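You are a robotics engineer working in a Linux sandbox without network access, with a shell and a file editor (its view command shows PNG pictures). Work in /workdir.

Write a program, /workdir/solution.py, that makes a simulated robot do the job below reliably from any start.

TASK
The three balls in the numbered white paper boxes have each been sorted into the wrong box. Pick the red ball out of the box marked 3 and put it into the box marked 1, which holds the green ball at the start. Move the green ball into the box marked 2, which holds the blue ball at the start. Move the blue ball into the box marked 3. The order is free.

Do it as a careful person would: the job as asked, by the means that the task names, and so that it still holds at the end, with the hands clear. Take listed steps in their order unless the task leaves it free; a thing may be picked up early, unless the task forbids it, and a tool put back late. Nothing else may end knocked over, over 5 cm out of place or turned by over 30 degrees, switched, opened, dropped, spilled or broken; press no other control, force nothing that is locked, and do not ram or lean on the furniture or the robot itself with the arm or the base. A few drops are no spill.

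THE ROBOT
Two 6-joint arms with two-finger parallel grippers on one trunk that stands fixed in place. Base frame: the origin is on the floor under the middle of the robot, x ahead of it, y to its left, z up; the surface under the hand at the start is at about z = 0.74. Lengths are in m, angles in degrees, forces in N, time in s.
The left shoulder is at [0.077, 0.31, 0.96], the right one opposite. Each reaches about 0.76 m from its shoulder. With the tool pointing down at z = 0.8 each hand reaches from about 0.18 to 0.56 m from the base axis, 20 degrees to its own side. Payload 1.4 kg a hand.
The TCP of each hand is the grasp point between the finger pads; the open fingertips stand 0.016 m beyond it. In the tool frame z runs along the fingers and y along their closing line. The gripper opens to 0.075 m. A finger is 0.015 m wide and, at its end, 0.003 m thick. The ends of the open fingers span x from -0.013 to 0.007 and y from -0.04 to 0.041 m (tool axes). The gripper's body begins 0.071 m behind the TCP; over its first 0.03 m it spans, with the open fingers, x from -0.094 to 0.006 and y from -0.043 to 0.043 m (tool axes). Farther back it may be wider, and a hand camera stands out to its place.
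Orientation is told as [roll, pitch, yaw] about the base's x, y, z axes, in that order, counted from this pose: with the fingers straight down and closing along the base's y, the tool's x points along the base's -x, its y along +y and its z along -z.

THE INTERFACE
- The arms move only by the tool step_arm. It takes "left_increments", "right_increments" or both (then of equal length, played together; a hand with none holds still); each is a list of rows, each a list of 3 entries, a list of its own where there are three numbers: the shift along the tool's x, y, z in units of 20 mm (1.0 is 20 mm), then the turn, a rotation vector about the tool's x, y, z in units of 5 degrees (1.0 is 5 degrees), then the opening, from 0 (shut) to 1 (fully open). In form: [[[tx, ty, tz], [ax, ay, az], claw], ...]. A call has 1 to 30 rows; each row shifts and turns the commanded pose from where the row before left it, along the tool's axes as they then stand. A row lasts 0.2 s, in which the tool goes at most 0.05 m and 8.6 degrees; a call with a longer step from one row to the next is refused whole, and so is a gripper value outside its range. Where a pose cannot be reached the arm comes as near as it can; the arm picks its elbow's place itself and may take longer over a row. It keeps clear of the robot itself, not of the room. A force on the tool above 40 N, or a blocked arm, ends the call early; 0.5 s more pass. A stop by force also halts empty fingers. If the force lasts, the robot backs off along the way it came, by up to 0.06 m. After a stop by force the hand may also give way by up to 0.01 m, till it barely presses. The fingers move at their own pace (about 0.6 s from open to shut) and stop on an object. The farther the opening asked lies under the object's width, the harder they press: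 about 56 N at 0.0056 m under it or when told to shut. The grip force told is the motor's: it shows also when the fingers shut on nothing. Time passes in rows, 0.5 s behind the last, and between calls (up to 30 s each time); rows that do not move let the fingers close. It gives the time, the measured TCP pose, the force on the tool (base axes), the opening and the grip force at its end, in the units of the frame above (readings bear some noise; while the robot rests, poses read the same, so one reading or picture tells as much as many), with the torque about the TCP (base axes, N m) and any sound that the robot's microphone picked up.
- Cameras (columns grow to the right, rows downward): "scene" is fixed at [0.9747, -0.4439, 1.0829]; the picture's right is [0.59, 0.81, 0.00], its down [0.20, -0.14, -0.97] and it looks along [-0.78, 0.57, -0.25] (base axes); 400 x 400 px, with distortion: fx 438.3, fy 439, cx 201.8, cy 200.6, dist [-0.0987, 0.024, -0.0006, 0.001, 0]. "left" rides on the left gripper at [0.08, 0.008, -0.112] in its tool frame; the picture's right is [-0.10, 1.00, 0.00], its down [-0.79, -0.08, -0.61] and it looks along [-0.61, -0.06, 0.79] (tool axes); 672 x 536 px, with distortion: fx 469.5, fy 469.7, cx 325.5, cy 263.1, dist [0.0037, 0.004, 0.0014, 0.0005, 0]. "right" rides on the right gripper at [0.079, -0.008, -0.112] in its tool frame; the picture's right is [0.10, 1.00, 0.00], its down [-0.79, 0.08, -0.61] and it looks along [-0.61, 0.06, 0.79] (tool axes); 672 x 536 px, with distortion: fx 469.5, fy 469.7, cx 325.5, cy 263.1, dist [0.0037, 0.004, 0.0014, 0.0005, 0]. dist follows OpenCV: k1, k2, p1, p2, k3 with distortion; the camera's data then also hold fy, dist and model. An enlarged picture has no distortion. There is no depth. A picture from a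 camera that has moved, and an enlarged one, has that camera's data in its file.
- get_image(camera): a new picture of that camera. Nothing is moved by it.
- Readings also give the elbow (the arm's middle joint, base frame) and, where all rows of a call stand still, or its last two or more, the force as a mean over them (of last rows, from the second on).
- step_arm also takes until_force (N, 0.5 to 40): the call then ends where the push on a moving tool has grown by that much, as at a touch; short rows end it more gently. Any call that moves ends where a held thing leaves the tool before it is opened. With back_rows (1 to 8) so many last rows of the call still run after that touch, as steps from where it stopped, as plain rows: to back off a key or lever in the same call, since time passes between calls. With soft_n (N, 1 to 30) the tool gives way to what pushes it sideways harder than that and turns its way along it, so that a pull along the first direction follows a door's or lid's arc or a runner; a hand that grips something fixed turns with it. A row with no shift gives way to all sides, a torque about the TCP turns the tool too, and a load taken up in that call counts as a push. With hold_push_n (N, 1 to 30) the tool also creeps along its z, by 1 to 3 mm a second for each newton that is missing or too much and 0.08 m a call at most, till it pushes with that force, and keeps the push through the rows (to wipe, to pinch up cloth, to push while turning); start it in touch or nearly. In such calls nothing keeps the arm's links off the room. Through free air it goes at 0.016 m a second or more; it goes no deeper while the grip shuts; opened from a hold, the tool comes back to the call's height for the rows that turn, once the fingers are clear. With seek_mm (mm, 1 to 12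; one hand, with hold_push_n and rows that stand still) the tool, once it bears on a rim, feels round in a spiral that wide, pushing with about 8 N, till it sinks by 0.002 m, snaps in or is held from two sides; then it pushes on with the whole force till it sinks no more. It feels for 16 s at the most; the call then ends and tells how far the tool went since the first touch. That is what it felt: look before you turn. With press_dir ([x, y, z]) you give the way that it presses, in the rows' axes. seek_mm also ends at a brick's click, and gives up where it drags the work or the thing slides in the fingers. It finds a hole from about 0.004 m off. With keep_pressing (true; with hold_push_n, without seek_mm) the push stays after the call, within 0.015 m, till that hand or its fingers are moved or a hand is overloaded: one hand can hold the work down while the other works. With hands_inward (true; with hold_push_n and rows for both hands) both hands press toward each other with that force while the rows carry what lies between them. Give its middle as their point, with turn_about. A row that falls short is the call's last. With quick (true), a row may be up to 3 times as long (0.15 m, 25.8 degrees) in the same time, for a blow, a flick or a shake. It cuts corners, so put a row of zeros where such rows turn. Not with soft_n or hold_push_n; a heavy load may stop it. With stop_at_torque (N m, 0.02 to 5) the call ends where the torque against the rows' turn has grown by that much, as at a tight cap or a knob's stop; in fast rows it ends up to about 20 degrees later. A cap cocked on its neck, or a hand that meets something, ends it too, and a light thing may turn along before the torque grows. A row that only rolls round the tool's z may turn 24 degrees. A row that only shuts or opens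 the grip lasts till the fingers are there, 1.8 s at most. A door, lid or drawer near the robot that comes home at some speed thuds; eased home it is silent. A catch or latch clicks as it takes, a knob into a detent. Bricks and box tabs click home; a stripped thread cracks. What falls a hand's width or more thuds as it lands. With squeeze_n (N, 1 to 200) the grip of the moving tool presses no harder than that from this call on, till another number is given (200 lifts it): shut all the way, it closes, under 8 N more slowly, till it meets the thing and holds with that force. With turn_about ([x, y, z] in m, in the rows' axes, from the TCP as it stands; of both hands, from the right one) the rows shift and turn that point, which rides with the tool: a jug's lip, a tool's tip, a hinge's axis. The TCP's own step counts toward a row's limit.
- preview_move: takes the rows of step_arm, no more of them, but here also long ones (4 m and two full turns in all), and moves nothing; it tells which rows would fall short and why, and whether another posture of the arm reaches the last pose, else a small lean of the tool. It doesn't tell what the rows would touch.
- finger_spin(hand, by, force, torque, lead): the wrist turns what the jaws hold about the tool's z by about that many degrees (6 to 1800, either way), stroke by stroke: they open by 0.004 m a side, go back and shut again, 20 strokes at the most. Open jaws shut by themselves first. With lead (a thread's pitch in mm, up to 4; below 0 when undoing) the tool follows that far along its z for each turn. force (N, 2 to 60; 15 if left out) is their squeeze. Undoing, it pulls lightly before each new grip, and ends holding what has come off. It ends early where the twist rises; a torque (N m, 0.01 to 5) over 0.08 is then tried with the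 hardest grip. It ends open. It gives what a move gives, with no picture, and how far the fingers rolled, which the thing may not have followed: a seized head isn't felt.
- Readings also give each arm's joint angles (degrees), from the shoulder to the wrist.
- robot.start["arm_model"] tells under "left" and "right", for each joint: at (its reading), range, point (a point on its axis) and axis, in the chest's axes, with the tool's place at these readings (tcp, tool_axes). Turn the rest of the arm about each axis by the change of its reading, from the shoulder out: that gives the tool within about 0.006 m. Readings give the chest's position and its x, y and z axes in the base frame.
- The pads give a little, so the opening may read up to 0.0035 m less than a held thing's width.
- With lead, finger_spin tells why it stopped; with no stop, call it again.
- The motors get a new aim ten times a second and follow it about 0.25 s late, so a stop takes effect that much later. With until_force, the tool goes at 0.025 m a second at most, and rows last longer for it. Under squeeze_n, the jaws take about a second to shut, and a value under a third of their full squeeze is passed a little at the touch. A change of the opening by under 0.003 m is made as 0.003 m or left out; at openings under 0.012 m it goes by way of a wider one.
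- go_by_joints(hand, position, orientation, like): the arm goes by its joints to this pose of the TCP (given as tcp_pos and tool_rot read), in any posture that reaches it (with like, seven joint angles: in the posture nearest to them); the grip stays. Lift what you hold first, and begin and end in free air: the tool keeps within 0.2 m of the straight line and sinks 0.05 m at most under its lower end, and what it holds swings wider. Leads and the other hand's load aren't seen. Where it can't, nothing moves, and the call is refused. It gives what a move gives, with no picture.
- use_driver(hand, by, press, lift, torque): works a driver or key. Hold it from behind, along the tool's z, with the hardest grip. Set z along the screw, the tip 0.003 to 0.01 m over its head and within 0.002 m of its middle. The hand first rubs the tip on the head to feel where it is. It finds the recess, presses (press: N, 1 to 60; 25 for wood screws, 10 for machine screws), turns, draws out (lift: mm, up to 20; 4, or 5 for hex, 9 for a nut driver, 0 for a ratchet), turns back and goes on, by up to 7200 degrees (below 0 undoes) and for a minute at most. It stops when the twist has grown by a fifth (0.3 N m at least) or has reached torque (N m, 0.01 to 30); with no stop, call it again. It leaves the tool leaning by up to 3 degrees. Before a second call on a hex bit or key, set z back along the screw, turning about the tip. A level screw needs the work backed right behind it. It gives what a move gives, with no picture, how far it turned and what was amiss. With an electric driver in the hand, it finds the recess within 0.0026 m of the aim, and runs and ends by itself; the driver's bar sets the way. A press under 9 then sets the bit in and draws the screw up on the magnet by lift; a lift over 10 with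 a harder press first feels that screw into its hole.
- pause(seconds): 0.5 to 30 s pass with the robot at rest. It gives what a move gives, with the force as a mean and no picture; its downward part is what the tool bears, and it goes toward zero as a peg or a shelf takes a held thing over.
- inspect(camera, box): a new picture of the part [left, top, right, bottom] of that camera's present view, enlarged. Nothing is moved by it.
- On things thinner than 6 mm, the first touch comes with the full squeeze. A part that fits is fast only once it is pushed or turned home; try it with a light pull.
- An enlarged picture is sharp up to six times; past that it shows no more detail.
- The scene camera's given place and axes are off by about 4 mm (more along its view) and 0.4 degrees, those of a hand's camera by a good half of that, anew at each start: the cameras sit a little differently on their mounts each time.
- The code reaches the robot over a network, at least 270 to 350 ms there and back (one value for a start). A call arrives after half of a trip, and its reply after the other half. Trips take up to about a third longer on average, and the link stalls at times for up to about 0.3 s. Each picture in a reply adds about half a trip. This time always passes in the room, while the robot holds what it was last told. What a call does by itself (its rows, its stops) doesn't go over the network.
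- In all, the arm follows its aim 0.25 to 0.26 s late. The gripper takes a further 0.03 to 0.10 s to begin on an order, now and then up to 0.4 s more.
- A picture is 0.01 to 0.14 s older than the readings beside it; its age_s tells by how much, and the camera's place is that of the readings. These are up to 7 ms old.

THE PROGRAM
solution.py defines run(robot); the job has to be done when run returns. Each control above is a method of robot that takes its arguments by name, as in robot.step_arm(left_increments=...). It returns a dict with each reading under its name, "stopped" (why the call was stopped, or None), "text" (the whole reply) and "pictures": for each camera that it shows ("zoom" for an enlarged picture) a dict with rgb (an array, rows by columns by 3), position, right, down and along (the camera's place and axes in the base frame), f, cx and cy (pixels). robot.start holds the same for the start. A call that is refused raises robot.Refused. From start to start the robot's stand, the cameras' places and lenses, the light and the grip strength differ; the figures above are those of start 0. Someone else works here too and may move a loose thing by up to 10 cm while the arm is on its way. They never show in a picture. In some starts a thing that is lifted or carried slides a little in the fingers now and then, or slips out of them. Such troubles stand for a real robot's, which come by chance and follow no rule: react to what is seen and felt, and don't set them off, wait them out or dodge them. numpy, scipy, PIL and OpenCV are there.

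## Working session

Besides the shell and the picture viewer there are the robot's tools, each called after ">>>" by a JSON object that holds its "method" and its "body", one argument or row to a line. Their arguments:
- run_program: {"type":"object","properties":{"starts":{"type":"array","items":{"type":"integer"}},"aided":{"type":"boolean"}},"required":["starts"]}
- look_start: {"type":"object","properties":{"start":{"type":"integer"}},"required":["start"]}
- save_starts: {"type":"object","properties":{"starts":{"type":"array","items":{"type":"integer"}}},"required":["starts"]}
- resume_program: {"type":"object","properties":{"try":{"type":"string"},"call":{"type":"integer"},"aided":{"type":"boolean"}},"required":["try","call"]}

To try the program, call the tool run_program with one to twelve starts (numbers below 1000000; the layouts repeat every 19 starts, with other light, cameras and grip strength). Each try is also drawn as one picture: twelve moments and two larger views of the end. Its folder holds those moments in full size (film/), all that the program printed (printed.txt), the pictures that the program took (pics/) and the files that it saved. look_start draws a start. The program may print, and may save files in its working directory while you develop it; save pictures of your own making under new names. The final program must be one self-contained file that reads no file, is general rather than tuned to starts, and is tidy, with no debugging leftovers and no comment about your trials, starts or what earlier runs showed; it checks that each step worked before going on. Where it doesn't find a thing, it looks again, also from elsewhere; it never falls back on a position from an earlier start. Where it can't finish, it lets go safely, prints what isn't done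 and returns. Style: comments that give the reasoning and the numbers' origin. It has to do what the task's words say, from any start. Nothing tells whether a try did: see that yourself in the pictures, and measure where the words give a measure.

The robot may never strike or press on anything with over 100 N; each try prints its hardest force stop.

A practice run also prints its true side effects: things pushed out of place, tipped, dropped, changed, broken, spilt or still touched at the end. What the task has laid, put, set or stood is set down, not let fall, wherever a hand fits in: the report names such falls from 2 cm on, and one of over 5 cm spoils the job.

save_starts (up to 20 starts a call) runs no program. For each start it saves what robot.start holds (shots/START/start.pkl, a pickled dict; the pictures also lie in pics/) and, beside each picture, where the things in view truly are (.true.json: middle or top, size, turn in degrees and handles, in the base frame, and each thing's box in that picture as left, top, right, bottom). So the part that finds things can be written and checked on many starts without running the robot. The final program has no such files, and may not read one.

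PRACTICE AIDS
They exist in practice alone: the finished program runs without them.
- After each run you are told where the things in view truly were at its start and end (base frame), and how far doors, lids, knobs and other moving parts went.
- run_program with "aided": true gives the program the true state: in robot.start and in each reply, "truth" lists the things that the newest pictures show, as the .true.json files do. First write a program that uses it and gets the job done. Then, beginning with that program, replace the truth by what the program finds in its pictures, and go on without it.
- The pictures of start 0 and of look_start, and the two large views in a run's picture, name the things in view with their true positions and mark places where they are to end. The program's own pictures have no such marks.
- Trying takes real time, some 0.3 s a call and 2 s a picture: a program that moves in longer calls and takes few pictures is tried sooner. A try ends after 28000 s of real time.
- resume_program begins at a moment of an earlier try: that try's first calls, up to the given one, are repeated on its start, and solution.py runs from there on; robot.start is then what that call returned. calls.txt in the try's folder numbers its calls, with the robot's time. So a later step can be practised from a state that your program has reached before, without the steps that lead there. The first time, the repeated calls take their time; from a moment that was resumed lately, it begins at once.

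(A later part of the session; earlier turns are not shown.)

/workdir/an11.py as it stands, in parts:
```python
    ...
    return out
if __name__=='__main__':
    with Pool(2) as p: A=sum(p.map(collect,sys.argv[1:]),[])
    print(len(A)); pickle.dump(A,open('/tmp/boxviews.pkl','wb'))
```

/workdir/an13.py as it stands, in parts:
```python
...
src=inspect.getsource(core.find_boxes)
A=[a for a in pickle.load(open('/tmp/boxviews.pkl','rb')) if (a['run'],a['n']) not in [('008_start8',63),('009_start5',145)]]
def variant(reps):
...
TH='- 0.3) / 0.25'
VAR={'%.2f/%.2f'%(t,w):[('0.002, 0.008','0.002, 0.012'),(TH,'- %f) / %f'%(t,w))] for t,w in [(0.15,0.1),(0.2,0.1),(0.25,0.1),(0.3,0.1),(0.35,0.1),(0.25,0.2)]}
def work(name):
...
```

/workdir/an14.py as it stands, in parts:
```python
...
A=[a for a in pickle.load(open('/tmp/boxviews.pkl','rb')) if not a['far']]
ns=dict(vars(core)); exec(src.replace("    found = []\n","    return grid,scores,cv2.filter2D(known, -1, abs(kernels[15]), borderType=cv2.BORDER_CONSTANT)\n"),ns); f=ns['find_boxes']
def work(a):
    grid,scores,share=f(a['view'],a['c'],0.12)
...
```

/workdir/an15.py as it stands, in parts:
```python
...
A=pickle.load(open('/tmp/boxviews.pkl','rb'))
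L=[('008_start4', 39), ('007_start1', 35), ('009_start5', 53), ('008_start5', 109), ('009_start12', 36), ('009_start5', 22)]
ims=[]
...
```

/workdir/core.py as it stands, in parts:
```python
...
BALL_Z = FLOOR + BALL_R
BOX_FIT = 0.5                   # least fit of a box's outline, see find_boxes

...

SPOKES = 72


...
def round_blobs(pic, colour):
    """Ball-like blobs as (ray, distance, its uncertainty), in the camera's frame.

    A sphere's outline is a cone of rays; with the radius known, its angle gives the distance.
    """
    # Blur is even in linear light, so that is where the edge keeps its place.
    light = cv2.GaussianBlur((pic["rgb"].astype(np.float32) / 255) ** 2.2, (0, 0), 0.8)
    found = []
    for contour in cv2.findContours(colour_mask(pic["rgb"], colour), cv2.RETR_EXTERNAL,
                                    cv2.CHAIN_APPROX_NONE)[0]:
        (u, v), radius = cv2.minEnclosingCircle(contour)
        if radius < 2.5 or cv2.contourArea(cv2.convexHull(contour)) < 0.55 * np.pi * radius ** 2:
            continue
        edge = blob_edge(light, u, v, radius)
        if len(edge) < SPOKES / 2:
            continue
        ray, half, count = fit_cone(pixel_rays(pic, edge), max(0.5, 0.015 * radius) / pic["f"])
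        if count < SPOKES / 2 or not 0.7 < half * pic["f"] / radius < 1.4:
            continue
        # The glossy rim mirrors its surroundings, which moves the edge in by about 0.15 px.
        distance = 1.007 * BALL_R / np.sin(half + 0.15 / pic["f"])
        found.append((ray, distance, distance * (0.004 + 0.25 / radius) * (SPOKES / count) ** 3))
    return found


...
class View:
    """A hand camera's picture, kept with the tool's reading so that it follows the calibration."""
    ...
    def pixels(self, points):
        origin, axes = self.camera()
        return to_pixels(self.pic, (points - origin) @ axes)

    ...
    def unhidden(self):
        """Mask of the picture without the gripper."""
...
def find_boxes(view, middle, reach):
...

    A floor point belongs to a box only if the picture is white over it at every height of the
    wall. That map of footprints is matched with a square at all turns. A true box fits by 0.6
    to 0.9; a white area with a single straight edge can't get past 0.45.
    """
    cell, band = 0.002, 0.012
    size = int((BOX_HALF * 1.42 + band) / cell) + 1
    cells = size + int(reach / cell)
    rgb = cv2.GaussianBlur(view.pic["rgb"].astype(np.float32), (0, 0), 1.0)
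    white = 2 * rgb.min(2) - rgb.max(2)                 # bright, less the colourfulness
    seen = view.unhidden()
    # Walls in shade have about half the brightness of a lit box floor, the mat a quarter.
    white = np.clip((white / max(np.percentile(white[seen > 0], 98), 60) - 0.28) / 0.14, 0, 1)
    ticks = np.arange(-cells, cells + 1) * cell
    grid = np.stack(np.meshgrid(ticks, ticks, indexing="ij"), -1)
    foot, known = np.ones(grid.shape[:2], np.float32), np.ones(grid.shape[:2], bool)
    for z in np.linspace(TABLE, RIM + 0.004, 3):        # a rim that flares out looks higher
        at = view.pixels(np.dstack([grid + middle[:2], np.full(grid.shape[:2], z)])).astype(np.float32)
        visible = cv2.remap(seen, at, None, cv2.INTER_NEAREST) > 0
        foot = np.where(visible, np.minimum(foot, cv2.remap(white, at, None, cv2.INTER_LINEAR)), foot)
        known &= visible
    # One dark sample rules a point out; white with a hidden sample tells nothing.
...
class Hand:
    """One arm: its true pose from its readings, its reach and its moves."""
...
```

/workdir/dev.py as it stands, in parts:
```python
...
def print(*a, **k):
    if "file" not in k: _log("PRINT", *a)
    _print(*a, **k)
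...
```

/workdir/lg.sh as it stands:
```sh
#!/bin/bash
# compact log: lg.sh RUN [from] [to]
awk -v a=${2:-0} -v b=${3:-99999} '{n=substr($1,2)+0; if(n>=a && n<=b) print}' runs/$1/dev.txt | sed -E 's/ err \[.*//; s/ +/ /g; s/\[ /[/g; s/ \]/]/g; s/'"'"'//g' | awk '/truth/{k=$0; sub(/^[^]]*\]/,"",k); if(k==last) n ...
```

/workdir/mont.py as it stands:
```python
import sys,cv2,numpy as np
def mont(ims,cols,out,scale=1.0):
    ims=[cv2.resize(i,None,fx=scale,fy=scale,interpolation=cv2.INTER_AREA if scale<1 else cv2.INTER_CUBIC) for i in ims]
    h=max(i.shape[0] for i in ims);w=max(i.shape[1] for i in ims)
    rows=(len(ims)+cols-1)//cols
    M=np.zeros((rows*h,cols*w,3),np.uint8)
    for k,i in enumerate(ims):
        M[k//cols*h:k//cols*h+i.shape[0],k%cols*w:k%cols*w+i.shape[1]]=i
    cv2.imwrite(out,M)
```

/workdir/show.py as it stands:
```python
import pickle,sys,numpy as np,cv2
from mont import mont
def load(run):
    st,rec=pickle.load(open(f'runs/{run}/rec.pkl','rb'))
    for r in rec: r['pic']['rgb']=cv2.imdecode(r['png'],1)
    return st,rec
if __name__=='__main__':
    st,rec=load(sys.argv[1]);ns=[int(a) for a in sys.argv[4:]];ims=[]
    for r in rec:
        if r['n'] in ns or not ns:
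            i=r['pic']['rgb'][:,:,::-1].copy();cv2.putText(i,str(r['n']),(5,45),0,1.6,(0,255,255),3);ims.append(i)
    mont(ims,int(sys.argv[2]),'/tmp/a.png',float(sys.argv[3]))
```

>>> {"method": "run_program", "body": {
  "starts": [0,1,2,3,4,5,6,7],
  "aided": true
}}

```text
start 0: the program ran to its end; ended at 278 s after 172 calls; force stops 0; side effects: none; picture: runs/011_start0/film.png
truly, at the start (base frame, m): ball middle [0.52, 0.06, 0.749], turned -90.0 degrees; paper box middle [0.522, -0.116, 0.763], turned -90.0 degrees; ball middle [0.52, -0.12, 0.749], turned -90.0 degrees; paper box middle [0.382, -0.035, 0.764], turned -90.0 degrees; ball middle [0.38, -0.03, 0.749], turned -90.0 degrees; paper box middle [0.523, 0.055, 0.764], turned -90.0 degrees; plastic bag middle [0.634, -0.374, 0.886]; insulating tape roll middle [0.663, -0.202, 0.749], turned -90.0 degrees; whiteboard marker middle [0.692, -0.271, 0.749], turned -76.0 degrees
truly, at the end (base frame, m): ball middle [0.493, -0.112, 0.749], turned -146.0 degrees; paper box middle [0.514, -0.116, 0.763], turned -89.0 degrees; ball middle [0.375, -0.037, 0.749], turned -70.0 degrees; paper box middle [0.382, -0.035, 0.764], turned -90.0 degrees; ball middle [0.533, 0.073, 0.749], turned -77.0 degrees; paper box middle [0.525, 0.058, 0.764], turned -90.0 degrees; plastic bag middle [0.634, -0.374, 0.886]; five-hole strut middle [0.646, -0.525, 0.826], turned 10.0 degrees
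truly, parts that move: escape key slides from 0 (shut) to 3 (open) mm: -0 at the start, -0 to -0 on the way, -0 at the end; control key slides from 0 (shut) to 3 (open) mm: -0 at the start, -0 to -0 on the way, -0 at the end; shift key slides from 0 (shut) to 3 (open) mm: -0 at the start, -0 to -0 on the way, -0 at the end; function key slides from 0 (shut) to 3 (open) mm: -0 at the start, -0 to -0 on the way, -0 at the end; caps lock key slides from 0 (shut) to 3 (open) mm: -0 at the start, -0 to -0 on the way, -0 at the end; tab key slides from 0 (shut) to 3 (open) mm: -0 at the start, -0 to -0 on the way, -0 at the end; grave key slides from 0 (shut) to 3 (open) mm: -0 at the start, -0 to -0 on the way, -0 at the end
Setback: the green ball slipped out
Done: each ball was seen in its box.

start 1: the program ran to its end; ended at 217 s after 148 calls; force stops 0; side effects: ball green boxed was dropped, not set down; ball was let fall 14 cm into its place; picture: runs/011_start1/film.png
truly, at the start (base frame, m): ball middle [0.57, 0.06, 0.749], turned -90.0 degrees; paper box middle [0.572, -0.116, 0.763], turned -90.0 degrees; ball middle [0.57, -0.12, 0.749], turned -90.0 degrees; paper box middle [0.432, -0.035, 0.764], turned -90.0 degrees; ball middle [0.43, -0.03, 0.749], turned -90.0 degrees; paper box middle [0.573, 0.055, 0.764], turned -90.0 degrees; pen button middle [0.654, 0.147, 0.745], slid to -0.0 (shut 0.0, open 0.006); large gear wheel middle [0.672, -0.335, 0.825], turned -90.0 degrees
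truly, at the end (base frame, m): ball middle [0.568, -0.117, 0.749], turned -101.0 degrees; paper box middle [0.571, -0.116, 0.763], turned -90.0 degrees; ball middle [0.43, -0.053, 0.749], turned -48.0 degrees; paper box middle [0.433, -0.035, 0.764], turned -90.0 degrees; ball middle [0.581, 0.07, 0.749], turned -151.0 degrees; paper box middle [0.573, 0.055, 0.764], turned -90.0 degrees; large gear wheel middle [0.672, -0.335, 0.825], turned -90.0 degrees; plastic bag middle [0.684, -0.374, 0.886]
truly, parts that move: pen button slides from 0 (shut) to 6 (open) mm: -0 at the start, -0 to -0 on the way, -0 at the end
Setback: box 2 is not where it was
Setback: the green ball slipped out
Done: each ball was seen in its box.

start 2: the program ran to its end; ended at 263 s after 176 calls; force stops 0; side effects: none; picture: runs/011_start2/film.png
truly, at the start (base frame, m): ball middle [0.52, 0.01, 0.749], turned -90.0 degrees; paper box middle [0.522, -0.166, 0.763], turned -90.0 degrees; ball middle [0.52, -0.17, 0.749], turned -90.0 degrees; paper box middle [0.382, -0.085, 0.764], turned -90.0 degrees; ball middle [0.38, -0.08, 0.749], turned -90.0 degrees; paper box middle [0.523, 0.005, 0.764], turned -90.0 degrees; large gear wheel middle [0.622, -0.385, 0.825], turned -90.0 degrees; plastic bag middle [0.634, -0.424, 0.886]; insulating tape roll middle [0.663, -0.252, 0.749], turned -90.0 degrees; whiteboard marker middle [0.692, -0.321, 0.749], turned -76.0 degrees
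truly, at the end (base frame, m): ball middle [0.517, -0.167, 0.749], turned -75.0 degrees; paper box middle [0.523, -0.165, 0.763], turned -90.0 degrees; ball middle [0.376, -0.111, 0.749], turned -10.0 degrees; paper box middle [0.384, -0.086, 0.764], turned -90.0 degrees; ball middle [0.524, 0.009, 0.749], turned -164.0 degrees; paper box middle [0.524, 0.007, 0.764], turned -90.0 degrees; large gear wheel middle [0.622, -0.385, 0.825], turned -90.0 degrees; plastic bag middle [0.634, -0.424, 0.886]; insulating tape roll middle [0.663, -0.252, 0.749], turned -90.0 degrees
truly, parts that move: pen button slides from 0 (shut) to 6 (open) mm: -0 at the start, -0 to -0 on the way, -0 at the end; control key slides from 0 (shut) to 3 (open) mm: -0 at the start, -0 to -0 on the way, -0 at the end; function key slides from 0 (shut) to 3 (open) mm: -0 at the start, -0 to -0 on the way, -0 at the end; shift key slides from 0 (shut) to 3 (open) mm: -0 at the start, -0 to -0 on the way, -0 at the end
Setback: the red ball slipped out
Done: each ball was seen in its box.

start 3: the program ran to its end; ended at 303 s after 189 calls; force stops 0; side effects: none; picture: runs/011_start3/film.png
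truly, at the start (base frame, m): ball middle [0.47, 0.06, 0.749], turned -90.0 degrees; paper box middle [0.472, -0.116, 0.763], turned -90.0 degrees; ball middle [0.47, -0.12, 0.749], turned -90.0 degrees; paper box middle [0.332, -0.035, 0.764], turned -90.0 degrees; ball middle [0.33, -0.03, 0.749], turned -90.0 degrees; paper box middle [0.473, 0.055, 0.764], turned -90.0 degrees; plastic bag middle [0.584, -0.374, 0.886]; insulating tape roll middle [0.613, -0.202, 0.749], turned -90.0 degrees; pen button middle [0.554, 0.147, 0.745], slid to -0.0 (shut 0.0, open 0.006); whiteboard marker middle [0.642, -0.271, 0.749], turned -76.0 degrees; ballpoint pen middle [0.609, 0.163, 0.745], turned 108.0 degrees; marker cap middle [0.696, -0.259, 0.748], turned -76.0 degrees
truly, at the end (base frame, m): ball middle [0.484, -0.134, 0.749], turned -134.0 degrees; paper box middle [0.472, -0.116, 0.763], turned -90.0 degrees; ball middle [0.328, 0.008, 0.749], turned -159.0 degrees; paper box middle [0.332, -0.035, 0.764], turned -90.0 degrees; ball middle [0.47, 0.06, 0.749], turned -29.0 degrees; paper box middle [0.474, 0.055, 0.764], turned -90.0 degrees; plastic bag middle [0.584, -0.374, 0.886]; insulating tape roll middle [0.613, -0.202, 0.749], turned -90.0 degrees; whiteboard marker middle [0.642, -0.271, 0.749], turned -76.0 degrees; ballpoint pen middle [0.609, 0.163, 0.745], turned 108.0 degrees; sorting tray middle [0.677, -0.478, 0.84], turned -86.0 degrees
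truly, parts that move: pen button slides from 0 (shut) to 6 (open) mm: -0 at the start, -0 to -0 on the way, -0 at the end; control key slides from 0 (shut) to 3 (open) mm: -0 at the start, -0 to -0 on the way, -0 at the end; function key slides from 0 (shut) to 3 (open) mm: -0 at the start, -0 to -0 on the way, -0 at the end; shift key slides from 0 (shut) to 3 (open) mm: -0 at the start, -0 to -0 on the way, -0 at the end; alt key slides from 0 (shut) to 3 (open) mm: -0 at the start, -0 to -0 on the way, -0 at the end; letter z key slides from 0 (shut) to 3 (open) mm: -0 at the start, -0 to -0 on the way, -0 at the end
Setback: box 2 is not where it was
Setback: the red ball slipped out
Done: each ball was seen in its box.

start 4: the program ran to its end; ended at 268 s after 174 calls; force stops 0; side effects: none; picture: runs/011_start4/film.png
truly, at the start (base frame, m): ball middle [0.52, 0.06, 0.749], turned -90.0 degrees; paper box middle [0.522, -0.116, 0.763], turned -90.0 degrees; ball middle [0.52, -0.12, 0.749], turned -90.0 degrees; paper box middle [0.382, -0.035, 0.764], turned -90.0 degrees; ball middle [0.38, -0.03, 0.749], turned -90.0 degrees; paper box middle [0.523, 0.055, 0.764], turned -90.0 degrees
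truly, at the end (base frame, m): ball middle [0.534, -0.112, 0.749], turned -65.0 degrees; paper box middle [0.535, -0.112, 0.763], turned -86.0 degrees; ball middle [0.382, -0.032, 0.749], turned -86.0 degrees; paper box middle [0.382, -0.035, 0.764], turned -90.0 degrees; ball middle [0.523, 0.051, 0.749], turned -95.0 degrees; paper box middle [0.523, 0.055, 0.764], turned -90.0 degrees; plastic bag middle [0.634, -0.374, 0.886]; five-hole strut middle [0.646, -0.525, 0.826], turned 10.0 degrees
truly, parts that move: pen button slides from 0 (shut) to 6 (open) mm: -0 at the start, -0 to -0 on the way, -0 at the end; function key slides from 0 (shut) to 3 (open) mm: -0 at the start, -0 to -0 on the way, -0 at the end; shift key slides from 0 (shut) to 3 (open) mm: -0 at the start, -0 to -0 on the way, -0 at the end; control key slides from 0 (shut) to 3 (open) mm: -0 at the start, -0 to -0 on the way, -0 at the end; tab key slides from 0 (shut) to 3 (open) mm: -0 at the start, -0 to -0 on the way, -0 at the end
Setback: the green ball slipped out
Done: each ball was seen in its box.

start 5: the program ran to its end; ended at 284 s after 178 calls; force stops 0; side effects: none; picture: runs/011_start5/film.png
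truly, at the start (base frame, m): ball middle [0.57, 0.06, 0.749], turned -90.0 degrees; paper box middle [0.572, -0.116, 0.763], turned -90.0 degrees; ball middle [0.57, -0.12, 0.749], turned -90.0 degrees; paper box middle [0.432, -0.035, 0.764], turned -90.0 degrees; ball middle [0.43, -0.03, 0.749], turned -90.0 degrees; paper box middle [0.573, 0.055, 0.764], turned -90.0 degrees; plastic bag middle [0.684, -0.374, 0.886]; insulating tape roll middle [0.713, -0.203, 0.749], turned -90.0 degrees
truly, at the end (base frame, m): ball middle [0.572, -0.115, 0.749], turned -102.0 degrees; paper box middle [0.573, -0.116, 0.763], turned -90.0 degrees; ball middle [0.456, -0.039, 0.749], turned -97.0 degrees; paper box middle [0.432, -0.035, 0.764], turned -90.0 degrees; ball middle [0.58, 0.073, 0.749], turned -57.0 degrees; paper box middle [0.573, 0.055, 0.764], turned -90.0 degrees; plastic bag middle [0.684, -0.374, 0.886]
truly, parts that move: pen button slides from 0 (shut) to 6 (open) mm: -0 at the start, -0 to -0 on the way, -0 at the end; control key slides from 0 (shut) to 3 (open) mm: -0 at the start, -0 to -0 on the way, -0 at the end; shift key slides from 0 (shut) to 3 (open) mm: -0 at the start, -0 to -0 on the way, -0 at the end; function key slides from 0 (shut) to 3 (open) mm: -0 at the start, -0 to -0 on the way, -0 at the end; letter z key slides from 0 (shut) to 3 (open) mm: -0 at the start, -0 to -0 on the way, -0 at the end; caps lock key slides from 0 (shut) to 3 (open) mm: -0 at the start, -0 to -0 on the way, -0 at the end
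Setback: the green ball slipped out
Done: each ball was seen in its box.

start 6: the program ran to its end; ended at 454 s after 295 calls; force stops 0; side effects: none; picture: runs/011_start6/film.png
truly, at the start (base frame, m): ball middle [0.52, 0.01, 0.749], turned -90.0 degrees; paper box middle [0.522, -0.166, 0.763], turned -90.0 degrees; ball middle [0.52, -0.17, 0.749], turned -90.0 degrees; paper box middle [0.382, -0.085, 0.764], turned -90.0 degrees; ball middle [0.38, -0.08, 0.749], turned -90.0 degrees; paper box middle [0.523, 0.005, 0.764], turned -90.0 degrees; large gear wheel middle [0.622, -0.385, 0.825], turned -90.0 degrees; plastic bag middle [0.634, -0.424, 0.886]; insulating tape roll middle [0.663, -0.252, 0.749], turned -90.0 degrees; whiteboard marker middle [0.692, -0.321, 0.749], turned -76.0 degrees
truly, at the end (base frame, m): ball middle [0.52, -0.169, 0.749], turned -65.0 degrees; paper box middle [0.523, -0.166, 0.763], turned -90.0 degrees; paper box middle [0.372, -0.089, 0.764], turned -85.0 degrees; paper box middle [0.528, 0.007, 0.764], turned -90.0 degrees; plastic bag middle [0.634, -0.424, 0.886]; large gear wheel middle [0.622, -0.385, 0.825], turned -90.0 degrees
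truly, parts that move: pen button slides from 0 (shut) to 6 (open) mm: -0 at the start, -0 to -0 on the way, -0 at the end; control key slides from 0 (shut) to 3 (open) mm: -0 at the start, -0 to -0 on the way, -0 at the end; shift key slides from 0 (shut) to 3 (open) mm: -0 at the start, -0 to -0 on the way, -0 at the end; alt key slides from 0 (shut) to 3 (open) mm: -0 at the start, -0 to -0 on the way, -0 at the end; function key slides from 0 (shut) to 3 (open) mm: -0 at the start, -0 to -0 on the way, -0 at the end
Setback: the blue ball slipped out
Setback: the blue ball is not where it was
Done: each ball was seen in its box.

start 7: the program ran to its end; ended at 287 s after 190 calls; force stops 0; side effects: none; picture: runs/011_start7/film.png
truly, at the start (base frame, m): ball middle [0.47, 0.06, 0.749], turned -90.0 degrees; paper box middle [0.472, -0.116, 0.763], turned -90.0 degrees; ball middle [0.47, -0.12, 0.749], turned -90.0 degrees; paper box middle [0.332, -0.035, 0.764], turned -90.0 degrees; ball middle [0.33, -0.03, 0.749], turned -90.0 degrees; paper box middle [0.473, 0.055, 0.764], turned -90.0 degrees; plastic bag middle [0.584, -0.374, 0.886]; insulating tape roll middle [0.613, -0.202, 0.749], turned -90.0 degrees; whiteboard marker middle [0.642, -0.271, 0.749], turned -76.0 degrees
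truly, at the end (base frame, m): ball middle [0.474, -0.119, 0.749], turned -107.0 degrees; paper box middle [0.473, -0.116, 0.763], turned -90.0 degrees; ball middle [0.387, -0.025, 0.749], turned -149.0 degrees; paper box middle [0.344, -0.026, 0.764], turned -94.0 degrees; ball middle [0.474, 0.064, 0.749], turned -49.0 degrees; paper box middle [0.473, 0.055, 0.764], turned -90.0 degrees; plastic bag middle [0.584, -0.374, 0.886]; five-hole strut middle [0.595, -0.509, 0.826], turned 7.0 degrees; five-hole strut middle [0.596, -0.525, 0.826], turned 10.0 degrees; insulating tape roll middle [0.613, -0.202, 0.749], turned -90.0 degrees; whiteboard marker middle [0.642, -0.271, 0.749], turned -76.0 degrees; sorting tray middle [0.677, -0.478, 0.84], turned -86.0 degrees
truly, parts that move: control key slides from 0 (shut) to 3 (open) mm: -0 at the start, -0 to -0 on the way, -0 at the end; pen button slides from 0 (shut) to 6 (open) mm: -0 at the start, -0 to -0 on the way, -0 at the end; escape key slides from 0 (shut) to 3 (open) mm: -0 at the start, -0 to -0 on the way, -0 at the end; grave key slides from 0 (shut) to 3 (open) mm: -0 at the start, -0 to -0 on the way, -0 at the end
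Setback: the blue ball slipped out
Setback: box 2 is not where it was
Done: each ball was seen in its box.
```

```bash
cd /workdir && for r in 011_start1 011_start3 011_start7; do ./lg.sh $r | grep -B3 "Setback: box" | grep -v truth; done; python3 - <<'EOF'
from show import load
from mont import mont
import cv2,re,numpy as np,core
ims=[];ws=[];w2=[]
for run,pat in (('011_start1','Setback: box'),('011_start3','Setback: box'),('011_start7','Setback: box'),('010_start19','Setback')):
    n=[int(l[1:].split()[0]) for l in open(f'runs/{run}/dev.txt') if pat in l][0]
    st,rec=load(run); rgb=[r['pic']['rgb'] for r in rec if r['n']==n][0]
    ims.append(rgb[:,:,::-1].copy())
    rgb=cv2.GaussianBlur(rgb.astype(np.float32),(0,0),1.0); w=2*rgb.min(2)-rgb.max(2); top=np.percentile(w,98)
    g=lambda w: cv2.cvtColor((np.clip((w-0.28)/0.14,0,1)*255).astype(np.uint8),cv2.COLOR_GRAY2BGR)
    ws.append(g(w/top))
    b=rgb/rgb[w>=top].mean(0); w2.append(g(b.min(2)-3*np.maximum(0,b[...,:2].max(2)-b[...,2])))
mont(ims+ws+w2,4,'/tmp/a.png',0.5)
EOF
```

```text
[39 60.2] balls r[565.9 61.6 749.][565.5 61.]~13.5
[39 60.2] boxes 0.01 [427.4 -26.9] [([427.4 -22.9], 0, 0.53, 0.47)]
[39 60.2] boxes 0.11 [427.4 -26.9] [([345.4 -28.9], 9, 0.7, 0.56), ([445.4 -22.9], -3, 0.42, 0.49)]
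[39 60.2] PRINT Setback: box 2 is not where it was
[37 64.8] balls b[323. -34.6 751.8][323.1 -36.7]~12.8
[37 64.8] boxes 0.01 [324.5 -38.7] [([324.5 -36.7], 3, 0.54, 0.4)]
[37 64.8] boxes 0.11 [324.5 -38.7] [([264.5 -96.7], 0, 0.56, 0.65), ([398.5 -106.7], -45, 0.24, 0.74), ([332.5 -24.7], -18, 0.35, 0.34)]
[37 64.8] PRINT Setback: box 2 is not where it was
[134 205.8] balls g[359.4 -32.4 751.4][361.8 -31.7]~11.1 b[369.6 4. 750.5][371. 4.8]~3.7
[134 205.8] boxes 0.01 [330.5 -29.] []
[134 205.8] boxes 0.11 [330.5 -29.] [([400.5 29.], 18, 0.45, 0.74), ([398.5 -115.], -3, 0.61, 0.21)]
[134 205.8] PRINT Setback: box 2 is not where it was
```

View /tmp/a.png

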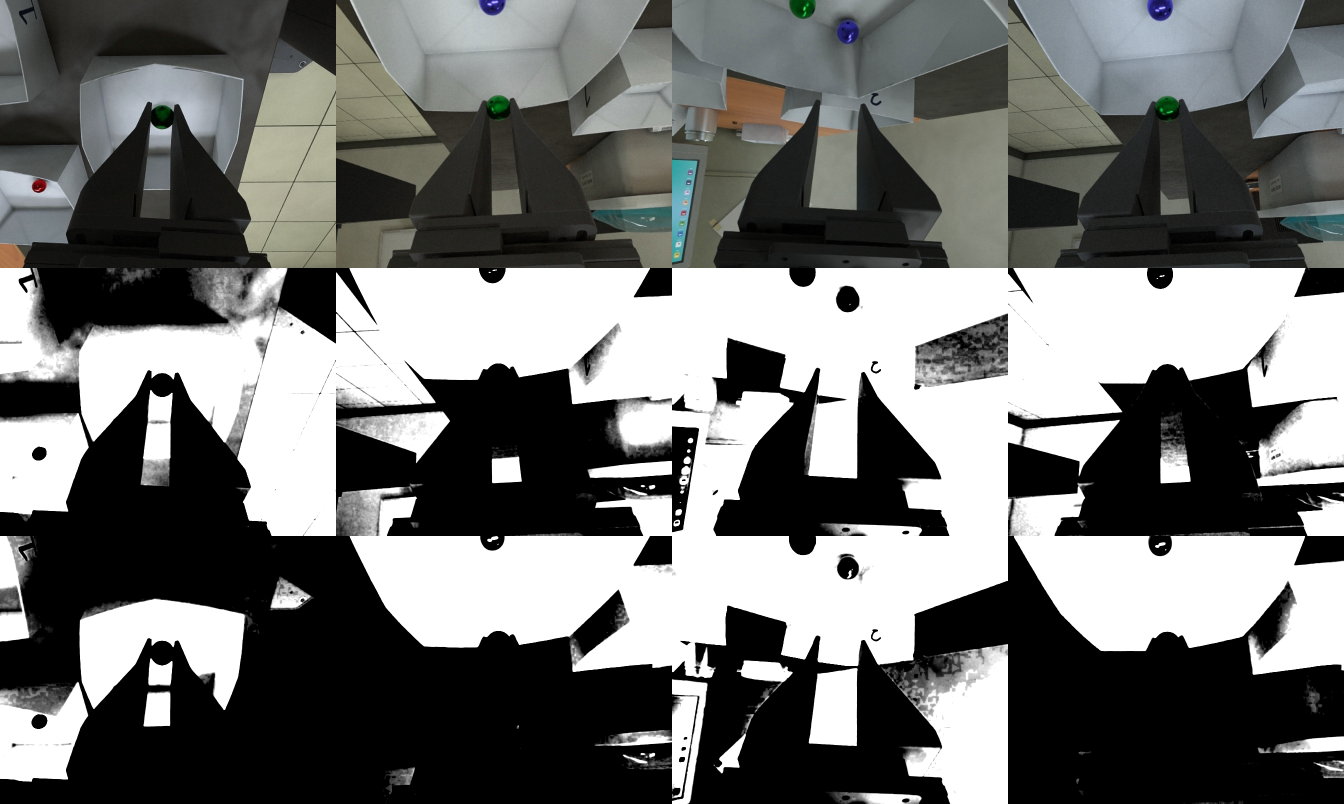

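```bash
cd /workdir && python3 - <<'EOF'
s=open('core.py').read()
a=s.index('''    rgb = cv2.GaussianBlur(view.pic["rgb"].astype(np.float32), (0, 0), 1.0)
    white = 2''')
b=s.index("    ticks = np.arange(-cells")
s=s[:a]+'''    seen = view.unhidden()
    white = paper_mask(view.pic["rgb"], seen)
'''+s[b:]
s=s.replace('''SPOKES = 72
''','''def paper_mask(rgb, seen):
    """From 0 to 1, how much each pixel looks like white paper.

    The whitest part of what is seen sets the white balance. Against that, walls in shade keep
    0.4 or more; the mat has about 0.25, and it, the wood and the floor tiles all lack blue.
    """
    rgb = cv2.GaussianBlur(rgb.astype(np.float32), (0, 0), 1.0)
    plain = np.where(seen, 2 * rgb.min(2) - rgb.max(2), 0)
    rgb /= np.maximum(rgb[plain >= np.percentile(plain[seen > 0], 98)].mean(0), 60)
    white = rgb.min(2) - 2.0 * np.maximum(rgb[..., :2].max(2) - rgb[..., 2], 0)
    return np.clip((white - 0.24) / 0.12, 0, 1)


SPOKES = 72
''')
open('core.py','w').write(s)
EOF
python3 an11.py $(ls runs | grep -E "^(00[789]|011_start[01235])")
cat > an17.py <<'EOF'
import sys,re,numpy as np,cv2,inspect,pickle,os
import core
from multiprocessing import Pool
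np.set_printoptions(precision=2,suppress=True,linewidth=200)
src=inspect.getsource(core.paper_mask)+inspect.getsource(core.find_boxes).replace("    found = []\n","    return grid,scores,cv2.filter2D(known, -1, abs(kernels[15]), borderType=cv2.BORDER_CONSTANT)\n")
A=[a for a in pickle.load(open('/tmp/boxviews.pkl','rb')) if (a['run'],a['n']) not in [('008_start8',63),('009_start5',145)]]
def work(v):
    k,t,w=v
    ns=dict(vars(core)); exec(src.replace('- 2.0 *','- %f *'%k).replace('- 0.24) / 0.12','- %f) / %f'%(t,w)),ns); f=ns['find_boxes']
    far=[];near=[]
    for a in A:
        grid,scores,share=f(a['view'],a['c'],0.12)
        best=scores.max(0); g=grid+a['c']; ok=np.ones(best.shape,bool)
        for j,c in enumerate(a['all']):
            if j!=a['i']: ok&=np.linalg.norm(g-c,axis=-1)>0.08
        r=np.linalg.norm(grid,axis=-1)
        if a['far']:
            here=np.where(r<0.015,best,-1); j=np.unravel_index(here.argmax(),here.shape)
            fl=np.where((r>0.06)&(r<0.12)&ok&(share>0.5),best/np.maximum(share,0.01),-1).max()
            far.append((here[j]/share[j],fl,*(grid[j]*1e3)))
        else:
            out=[]
            for d in (0,0.02,0.03,0.05):
                for t_ in np.arange(4)*np.pi/2+0.5:
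                    r=np.linalg.norm(grid-d*np.array([np.cos(t_),np.sin(t_)]),axis=-1)
                    out.append(np.where(r<0.01,best,-1).max()/np.where((r<0.11)&ok,best,0.01).max())
            near.append(np.reshape(out,(4,4)))
    far=np.array(far);near=np.array(near)
    return '%s far fit %s false %s bias %s sd %s | near ratio %s alarms(0,20,30,50mm) %s'%(v,np.percentile(far[:,0],[0,1,5,50]),np.percentile(far[:,1],[50,99,100]),far[:,2:].mean(0),far[:,2:].std(0),np.percentile(near[:,0,0],[0,2,10]),(near<0.65).mean((0,2)))
if __name__=='__main__':
    with Pool(2) as p:
        for t in p.imap(work,[(0,0.28,0.14),(2,0.24,0.12),(2,0.18,0.12),(3,0.18,0.12),(3,0.12,0.12),(1.2,0.24,0.12),(4,0.12,0.16),(3,0.24,0.12)]): print(t,flush=True)
EOF
time OMP_NUM_THREADS=1 python3 an17.py
```

```text
463
(0, 0.28, 0.14) far fit [0.6  0.63 0.67 0.77] false [0.27 0.37 0.41] bias [2.09 1.12] sd [1.93 3.08] | near ratio [0.58 0.69 0.83] alarms(0,20,30,50mm) [0.01 0.29 0.73 0.92]
(2, 0.24, 0.12) far fit [0.62 0.67 0.71 0.83] false [0.23 0.4  0.45] bias [1.3  0.78] sd [1.87 2.87] | near ratio [0.67 0.71 0.87] alarms(0,20,30,50mm) [0.   0.29 0.78 0.97]
(2, 0.18, 0.12) far fit [0.69 0.7  0.73 0.84] false [0.24 0.37 0.42] bias [1.16 0.79] sd [1.88 2.6 ] | near ratio [0.57 0.65 0.81] alarms(0,20,30,50mm) [0.01 0.32 0.76 0.96]
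(3, 0.18, 0.12) far fit [0.68 0.71 0.74 0.85] false [0.23 0.41 0.45] bias [1.03 0.66] sd [1.89 2.58] | near ratio [0.6  0.69 0.86] alarms(0,20,30,50mm) [0.01 0.31 0.78 0.97]
(3, 0.12, 0.12) far fit [0.67 0.69 0.73 0.83] false [0.25 0.37 0.39] bias [0.89 0.74] sd [1.92 2.48] | near ratio [0.56 0.63 0.82] alarms(0,20,30,50mm) [0.03 0.33 0.76 0.96]
(1.2, 0.24, 0.12) far fit [0.66 0.68 0.71 0.84] false [0.23 0.39 0.44] bias [1.46 0.9 ] sd [1.87 2.8 ] | near ratio [0.63 0.7  0.81] alarms(0,20,30,50mm) [0.01 0.32 0.78 0.96]
(4, 0.12, 0.16) far fit [0.69 0.72 0.75 0.85] false [0.23 0.4  0.44] bias [0.89 0.63] sd [1.92 2.53] | near ratio [0.59 0.67 0.92] alarms(0,20,30,50mm) [0.01 0.31 0.78 0.97]
(3, 0.24, 0.12) far fit [0.57 0.61 0.65 0.81] false [0.22 0.4  0.45] bias [1.23 0.74] sd [1.91 2.99] | near ratio [0.68 0.72 0.94] alarms(0,20,30,50mm) [0.   0.28 0.79 0.97]
real	5m54.809s
user	11m38.622s
sys	0m1.766s
```

```bash
cd /workdir && sed -i 's/white = rgb.min(2) - 2.0 \* np/white = rgb.min(2) - 3 * np/; s|(white - 0.24) / 0.12|(white - 0.2) / 0.12|; s/^BOX_FIT = 0.5  /BOX_FIT = 0.55 /' core.py && for r in 011_start0 011_start4 011_start7 011_start6; do echo == $r; n=$(grep SLIP runs/$r/dev.txt | cut -c2- | cut -d' ' -f1); ./lg.sh $r $n 999 | grep -E "SLIP|truth|CHOOSE|grip|PRINT|STOP" | sed -E 's/truth//' | cut -c1-150 | awk '/p\(/{k=$0; gsub(/[0-9]\)/,")",k); gsub(/[0-9],/,",",k); sub(/^[^]]*\]/,"",k); if(k==last) next; last=k} {print}' | head -24; done
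```

```text
== 011_start0
[31 50.9] SLIP carry 0 frac 0.38
[36 60.6]  b(520,60,749) p(523,-117,763)+0 b(483,-111,749) p(382,-35,764)+0 b(380,-30,749) p(523,55,764)+0
[36 60.6] PRINT Setback: the green ball slipped out
[37 62.5] grip 0.022 w 22.1 f 0.1 pos [376.8 -68.7 815.5] F [0.0, -1.0, 0.3]
[50 80.2]  b(520,60,749) p(523,-117,763)+0 b(483,-111,749) p(382,-35,764)+0 p(523,55,764)+0
[51 80.2] CHOOSE right (red, 1)
[64 107.8] grip 0.0 w 13.8 f 15.8 pos [515.2 60.2 760.8] F [6.4, 7.5, 2.8]
[71 120.0]  b(517,-120,807) p(523,-117,763)+0 b(483,-111,749) p(382,-35,764)+0 p(525,57,764)+0
[75 127.8] grip 0.022 w 21.8 f 0.1 pos [522. -121.3 760.3] F [-4.3, -1.9, 2.4]
[81 136.3]  b(522,-119,749) p(522,-116,763)+0 b(483,-111,749) p(382,-35,764)+0 b(380,-30,749) p(525,57,764)+0
[90 147.3] CHOOSE right (blue, 3)
[105 172.7] grip 0.0 w 13.8 f 16.0 pos [375.3 -32.4 760.6] F [-2.2, -3.2, 4.5]
[112 185.1]  b(522,-119,749) p(522,-116,763)+0 b(483,-111,749) p(383,-36,764)+0 b(531,72,809) p(525,57,764)+0
[116 192.5] grip 0.022 w 21.8 f 0.0 pos [526. 68.5 760.9] F [1.0, 1.8, 3.3]
[122 201.7]  b(522,-119,749) p(522,-116,763)+0 b(483,-111,749) p(383,-36,764)+0 b(533,73,749) p(525,58,764)+0
[131 211.7] CHOOSE right (green, 2)
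[144 233.4] grip 0.0 w 13.8 f 16.5 pos [478.1 -110.6 759.7] F [-5.8, -2.6, 2.9]
[151 244.3]  b(493,-112,749) p(514,-116,763)+1 b(373,-36,805) p(383,-36,764)+0 p(525,58,764)+0
[155 251.7] grip 0.022 w 21.8 f 0.1 pos [376.6 -35.7 760.7] F [2.9, 2.2, 4.9]
[161 260.4]  b(493,-112,749) p(514,-116,763)+1 b(375,-37,749) p(382,-35,764)+0 b(533,73,749) p(525,58,764)+0
[172 277.8] PRINT Done: each ball was seen in its box.
== 011_start4
[32 50.6] SLIP carry 0 frac 0.51
[37 59.0]  b(520,60,749) p(523,-116,763)+0 b(566,-80,749) p(382,-35,764)+0 b(380,-30,749) p(523,55,764)+0
[37 59.0] PRINT Setback: the green ball slipped out
[38 60.8] grip 0.022 w 22.1 f 0.0 pos [402.6 -38.6 818.] F [-1.6, -1.4, 0.6]
[52 78.1] CHOOSE right (red, 1)
[65 103.7] grip 0.0 w 13.9 f 20.0 pos [513.1 52.4 759.3] F [-5.9, -5.0, 2.6]
[72 115.1]  b(524,-119,810) p(523,-116,763)+0 b(566,-80,749) p(382,-35,764)+0 b(380,-30,749) p(523,55,764)+0
[76 122.2] grip 0.022 w 21.8 f 0.0 pos [518.9 -126.6 759.4] F [-6.0, -3.0, 2.6]
[82 130.8]  b(522,-119,749) p(523,-116,763)+0 b(565,-80,749) p(382,-35,764)+0 b(380,-30,749) p(523,55,764)+0
[91 141.3] CHOOSE right (blue, 3)
[105 164.3] grip 0.0 w 13.9 f 16.9 pos [375.3 -36.4 760.] F [-0.1, 0.4, 3.5]
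[112 175.6]  b(522,-119,749) p(523,-116,763)+0 b(565,-80,749) p(382,-35,764)+0 b(522,56,811) p(523,55,764)+0
[116 182.9] grip 0.022 w 21.8 f 0.1 pos [516.1 51.9 759.6] F [1.7, 0.8, 2.6]
[122 192.0]  b(522,-119,749) p(523,-116,763)+0 b(565,-80,749) p(382,-35,764)+0 b(523,51,749) p(523,55,764)+0
[131 201.5] CHOOSE right (green, 2)
[142 218.5]  b(530,-114,749) p(529,-115,764)+5 b(568,-75,749) p(382,-35,764)+0 b(523,51,749) p(523,55,764)+0
[144 222.5] grip 0.0 w 13.9 f 16.5 pos [561.2 -87.8 759.7] F [-5.1, -2.2, 1.6]
[152 235.2]  b(534,-112,749) p(535,-112,763)+4 b(378,-33,798) p(382,-35,764)+0 b(523,51,749) p(523,55,764)+0
[157 243.2] grip 0.022 w 21.8 f 0.1 pos [377.1 -39.7 762.8] F [-0.2, 0.0, 1.8]
[163 251.6]  b(534,-112,749) p(535,-112,763)+4 b(382,-32,749) p(382,-35,764)+0 b(523,51,749) p(523,55,764)+0
[174 268.1] PRINT Done: each ball was seen in its box.
== 011_start7
[110 172.5] SLIP carry 2 frac 0.35
[115 180.2]  b(474,-119,749) p(473,-116,763)+0 b(362,-34,749) p(333,-35,764)+0 b(371,2,749) p(473,55,764)+0
[115 180.2] PRINT Setback: the blue ball slipped out
[116 181.9] grip 0.022 w 22.0 f 0.2 pos [465.9 56.5 818.1] F [-0.2, 0.4, 0.8]
[130 197.5] CHOOSE right (blue, 3)
[134 205.8] PRINT Setback: box 2 is not where it was
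[148 223.6] CHOOSE right (blue, 3)
[157 237.8]  b(474,-119,749) p(473,-116,763)+0 b(377,-33,749) p(335,-35,767)-1 b(376,2,749) p(473,55,764)+0
[161 242.4]  b(474,-119,749) p(473,-116,763)+0 b(384,-26,749) p(341,-28,764)-4 b(386,5,749) p(473,55,764)+0
[163 246.6] grip 0.0 w 13.9 f 16.7 pos [373.3 3.7 759.3] F [-2.3, -0.9, 1.7]
[170 256.7]  b(474,-119,749) p(473,-116,763)+0 b(387,-25,749) p(344,-26,764)-4 b(472,63,806) p(473,55,764)+0
[174 263.9] grip 0.022 w 21.8 f 0.0 pos [465.7 56.9 764.1] F [-0.5, -0.2, 2.4]
[180 272.4]  b(474,-119,749) p(473,-116,763)+0 b(387,-25,749) p(344,-26,764)-4 b(474,64,749) p(473,55,764)+0
[190 286.8] PRINT Done: each ball was seen in its box.
== 011_start6
[114 171.9] SLIP carry 2 frac 0.47
[119 179.9]  p(523,-166,763)+0 b(410,-85,749) p(384,-86,764)+0 b(457,-26,748) p(523,6,764)+0
[119 179.9] PRINT Setback: the blue ball slipped out
[120 181.7] grip 0.022 w 22.0 f 0.1 pos [511. 6.3 815.9] F [-3.8, -2.5, -0.2]
[128 192.5]  b(520,-169,749) p(523,-166,763)+0 b(410,-85,749) p(384,-86,764)+0 b(457,-26,748) p(523,6,764)+0
[143 218.6]  p(523,-166,763)+0 b(410,-85,749) p(384,-86,764)+0 b(457,-26,748) p(523,6,764)+0
[146 227.9]  b(520,-169,749) p(523,-166,763)+0 b(410,-85,749) p(384,-86,764)+0 b(457,-26,748) p(523,6,764)+0
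[154 239.8]  p(523,-166,763)+0 b(410,-85,749) p(384,-86,764)+0 b(457,-26,748) p(523,6,764)+0
[157 243.7]  b(520,-169,749) p(523,-166,763)+0 b(410,-85,749) p(384,-86,764)+0 b(457,-26,748) p(523,6,764)+0
[161 248.3]  p(523,-166,763)+0 b(410,-85,749) p(384,-86,764)+0 b(457,-26,748) p(523,6,764)+0
[164 252.5]  b(520,-169,749) p(523,-166,763)+0 b(410,-85,749) p(384,-86,764)+0 b(457,-26,748) p(523,6,764)+0
[167 257.4]  p(523,-166,763)+0 b(410,-85,749) p(384,-86,764)+0 b(457,-26,748) p(523,6,764)+0
[170 261.8]  b(520,-169,749) p(523,-166,763)+0 b(410,-85,749) p(384,-86,764)+0 b(457,-26,748) p(523,6,764)+0
[179 274.9]  p(523,-166,763)+0 b(410,-85,749) p(384,-86,764)+0 b(457,-26,748) p(523,6,764)+0
[191 294.9]  b(520,-169,749) p(523,-166,763)+0 b(410,-85,749) p(384,-86,764)+0 b(457,-26,748) p(523,6,764)+0
[212 331.7] CHOOSE left (blue, 3)
[215 338.6]  p(523,-166,763)+0 b(410,-85,749) p(384,-86,764)+0 b(457,-26,748) p(523,6,764)+0
[222 347.4]  b(520,-169,749) p(523,-166,763)+0 b(410,-85,749) p(384,-86,764)+0 b(457,-26,748) p(523,6,764)+0
[230 357.1]  p(523,-166,763)+0 b(410,-85,749) p(384,-86,764)+0 b(457,-26,748) p(523,6,764)+0
[230 357.1] CHOOSE left (blue, 3)
[235 366.5]  b(520,-169,749) p(523,-166,763)+0 b(410,-85,749) p(384,-86,764)+0 b(457,-26,748) p(523,6,764)+0
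[235 366.5] PRINT Setback: the blue ball is not where it was
[243 378.1]  p(523,-166,763)+0 b(410,-85,749) p(384,-86,764)+0 b(457,-26,748) p(523,6,764)+0
[247 382.9]  b(520,-169,749) p(523,-166,763)+0 b(410,-85,749) p(384,-86,764)+0 b(457,-26,748) p(523,6,764)+0
```

```bash
cd /workdir && python3 - <<'EOF'
from show import load
from mont import mont
import cv2,numpy as np,core
st,rec=load('011_start6')
class R: start=st
ims=[]
for r in rec:
    if 120<r['n']<262 and r['pic']['f']<600:
        h=core.Hand(R,r['side']);h.errors=r['errors'];h.mount=r['mount'];h.opening=r['opening'];v=core.View(h,r['pic'])
        u=v.pixels(np.array([0.457,-0.026,0.748]))
        if 0<u[0]<672 and 0<u[1]<400:
            p=cv2.getRectSubPix(r['pic']['rgb'][:,:,::-1].copy(),(100,100),tuple(map(float,u))); p=cv2.resize(p,None,fx=2,fy=2)
            cv2.putText(p,'%d%s %d'%(r['n'],r['side'][0],len(core.round_blobs(r['pic'],'blue'))),(3,18),0,0.6,(0,255,255),2); ims.append(p)
mont(ims,7,'/tmp/a.png',1.0)
EOF
```

```text
(no output)
```

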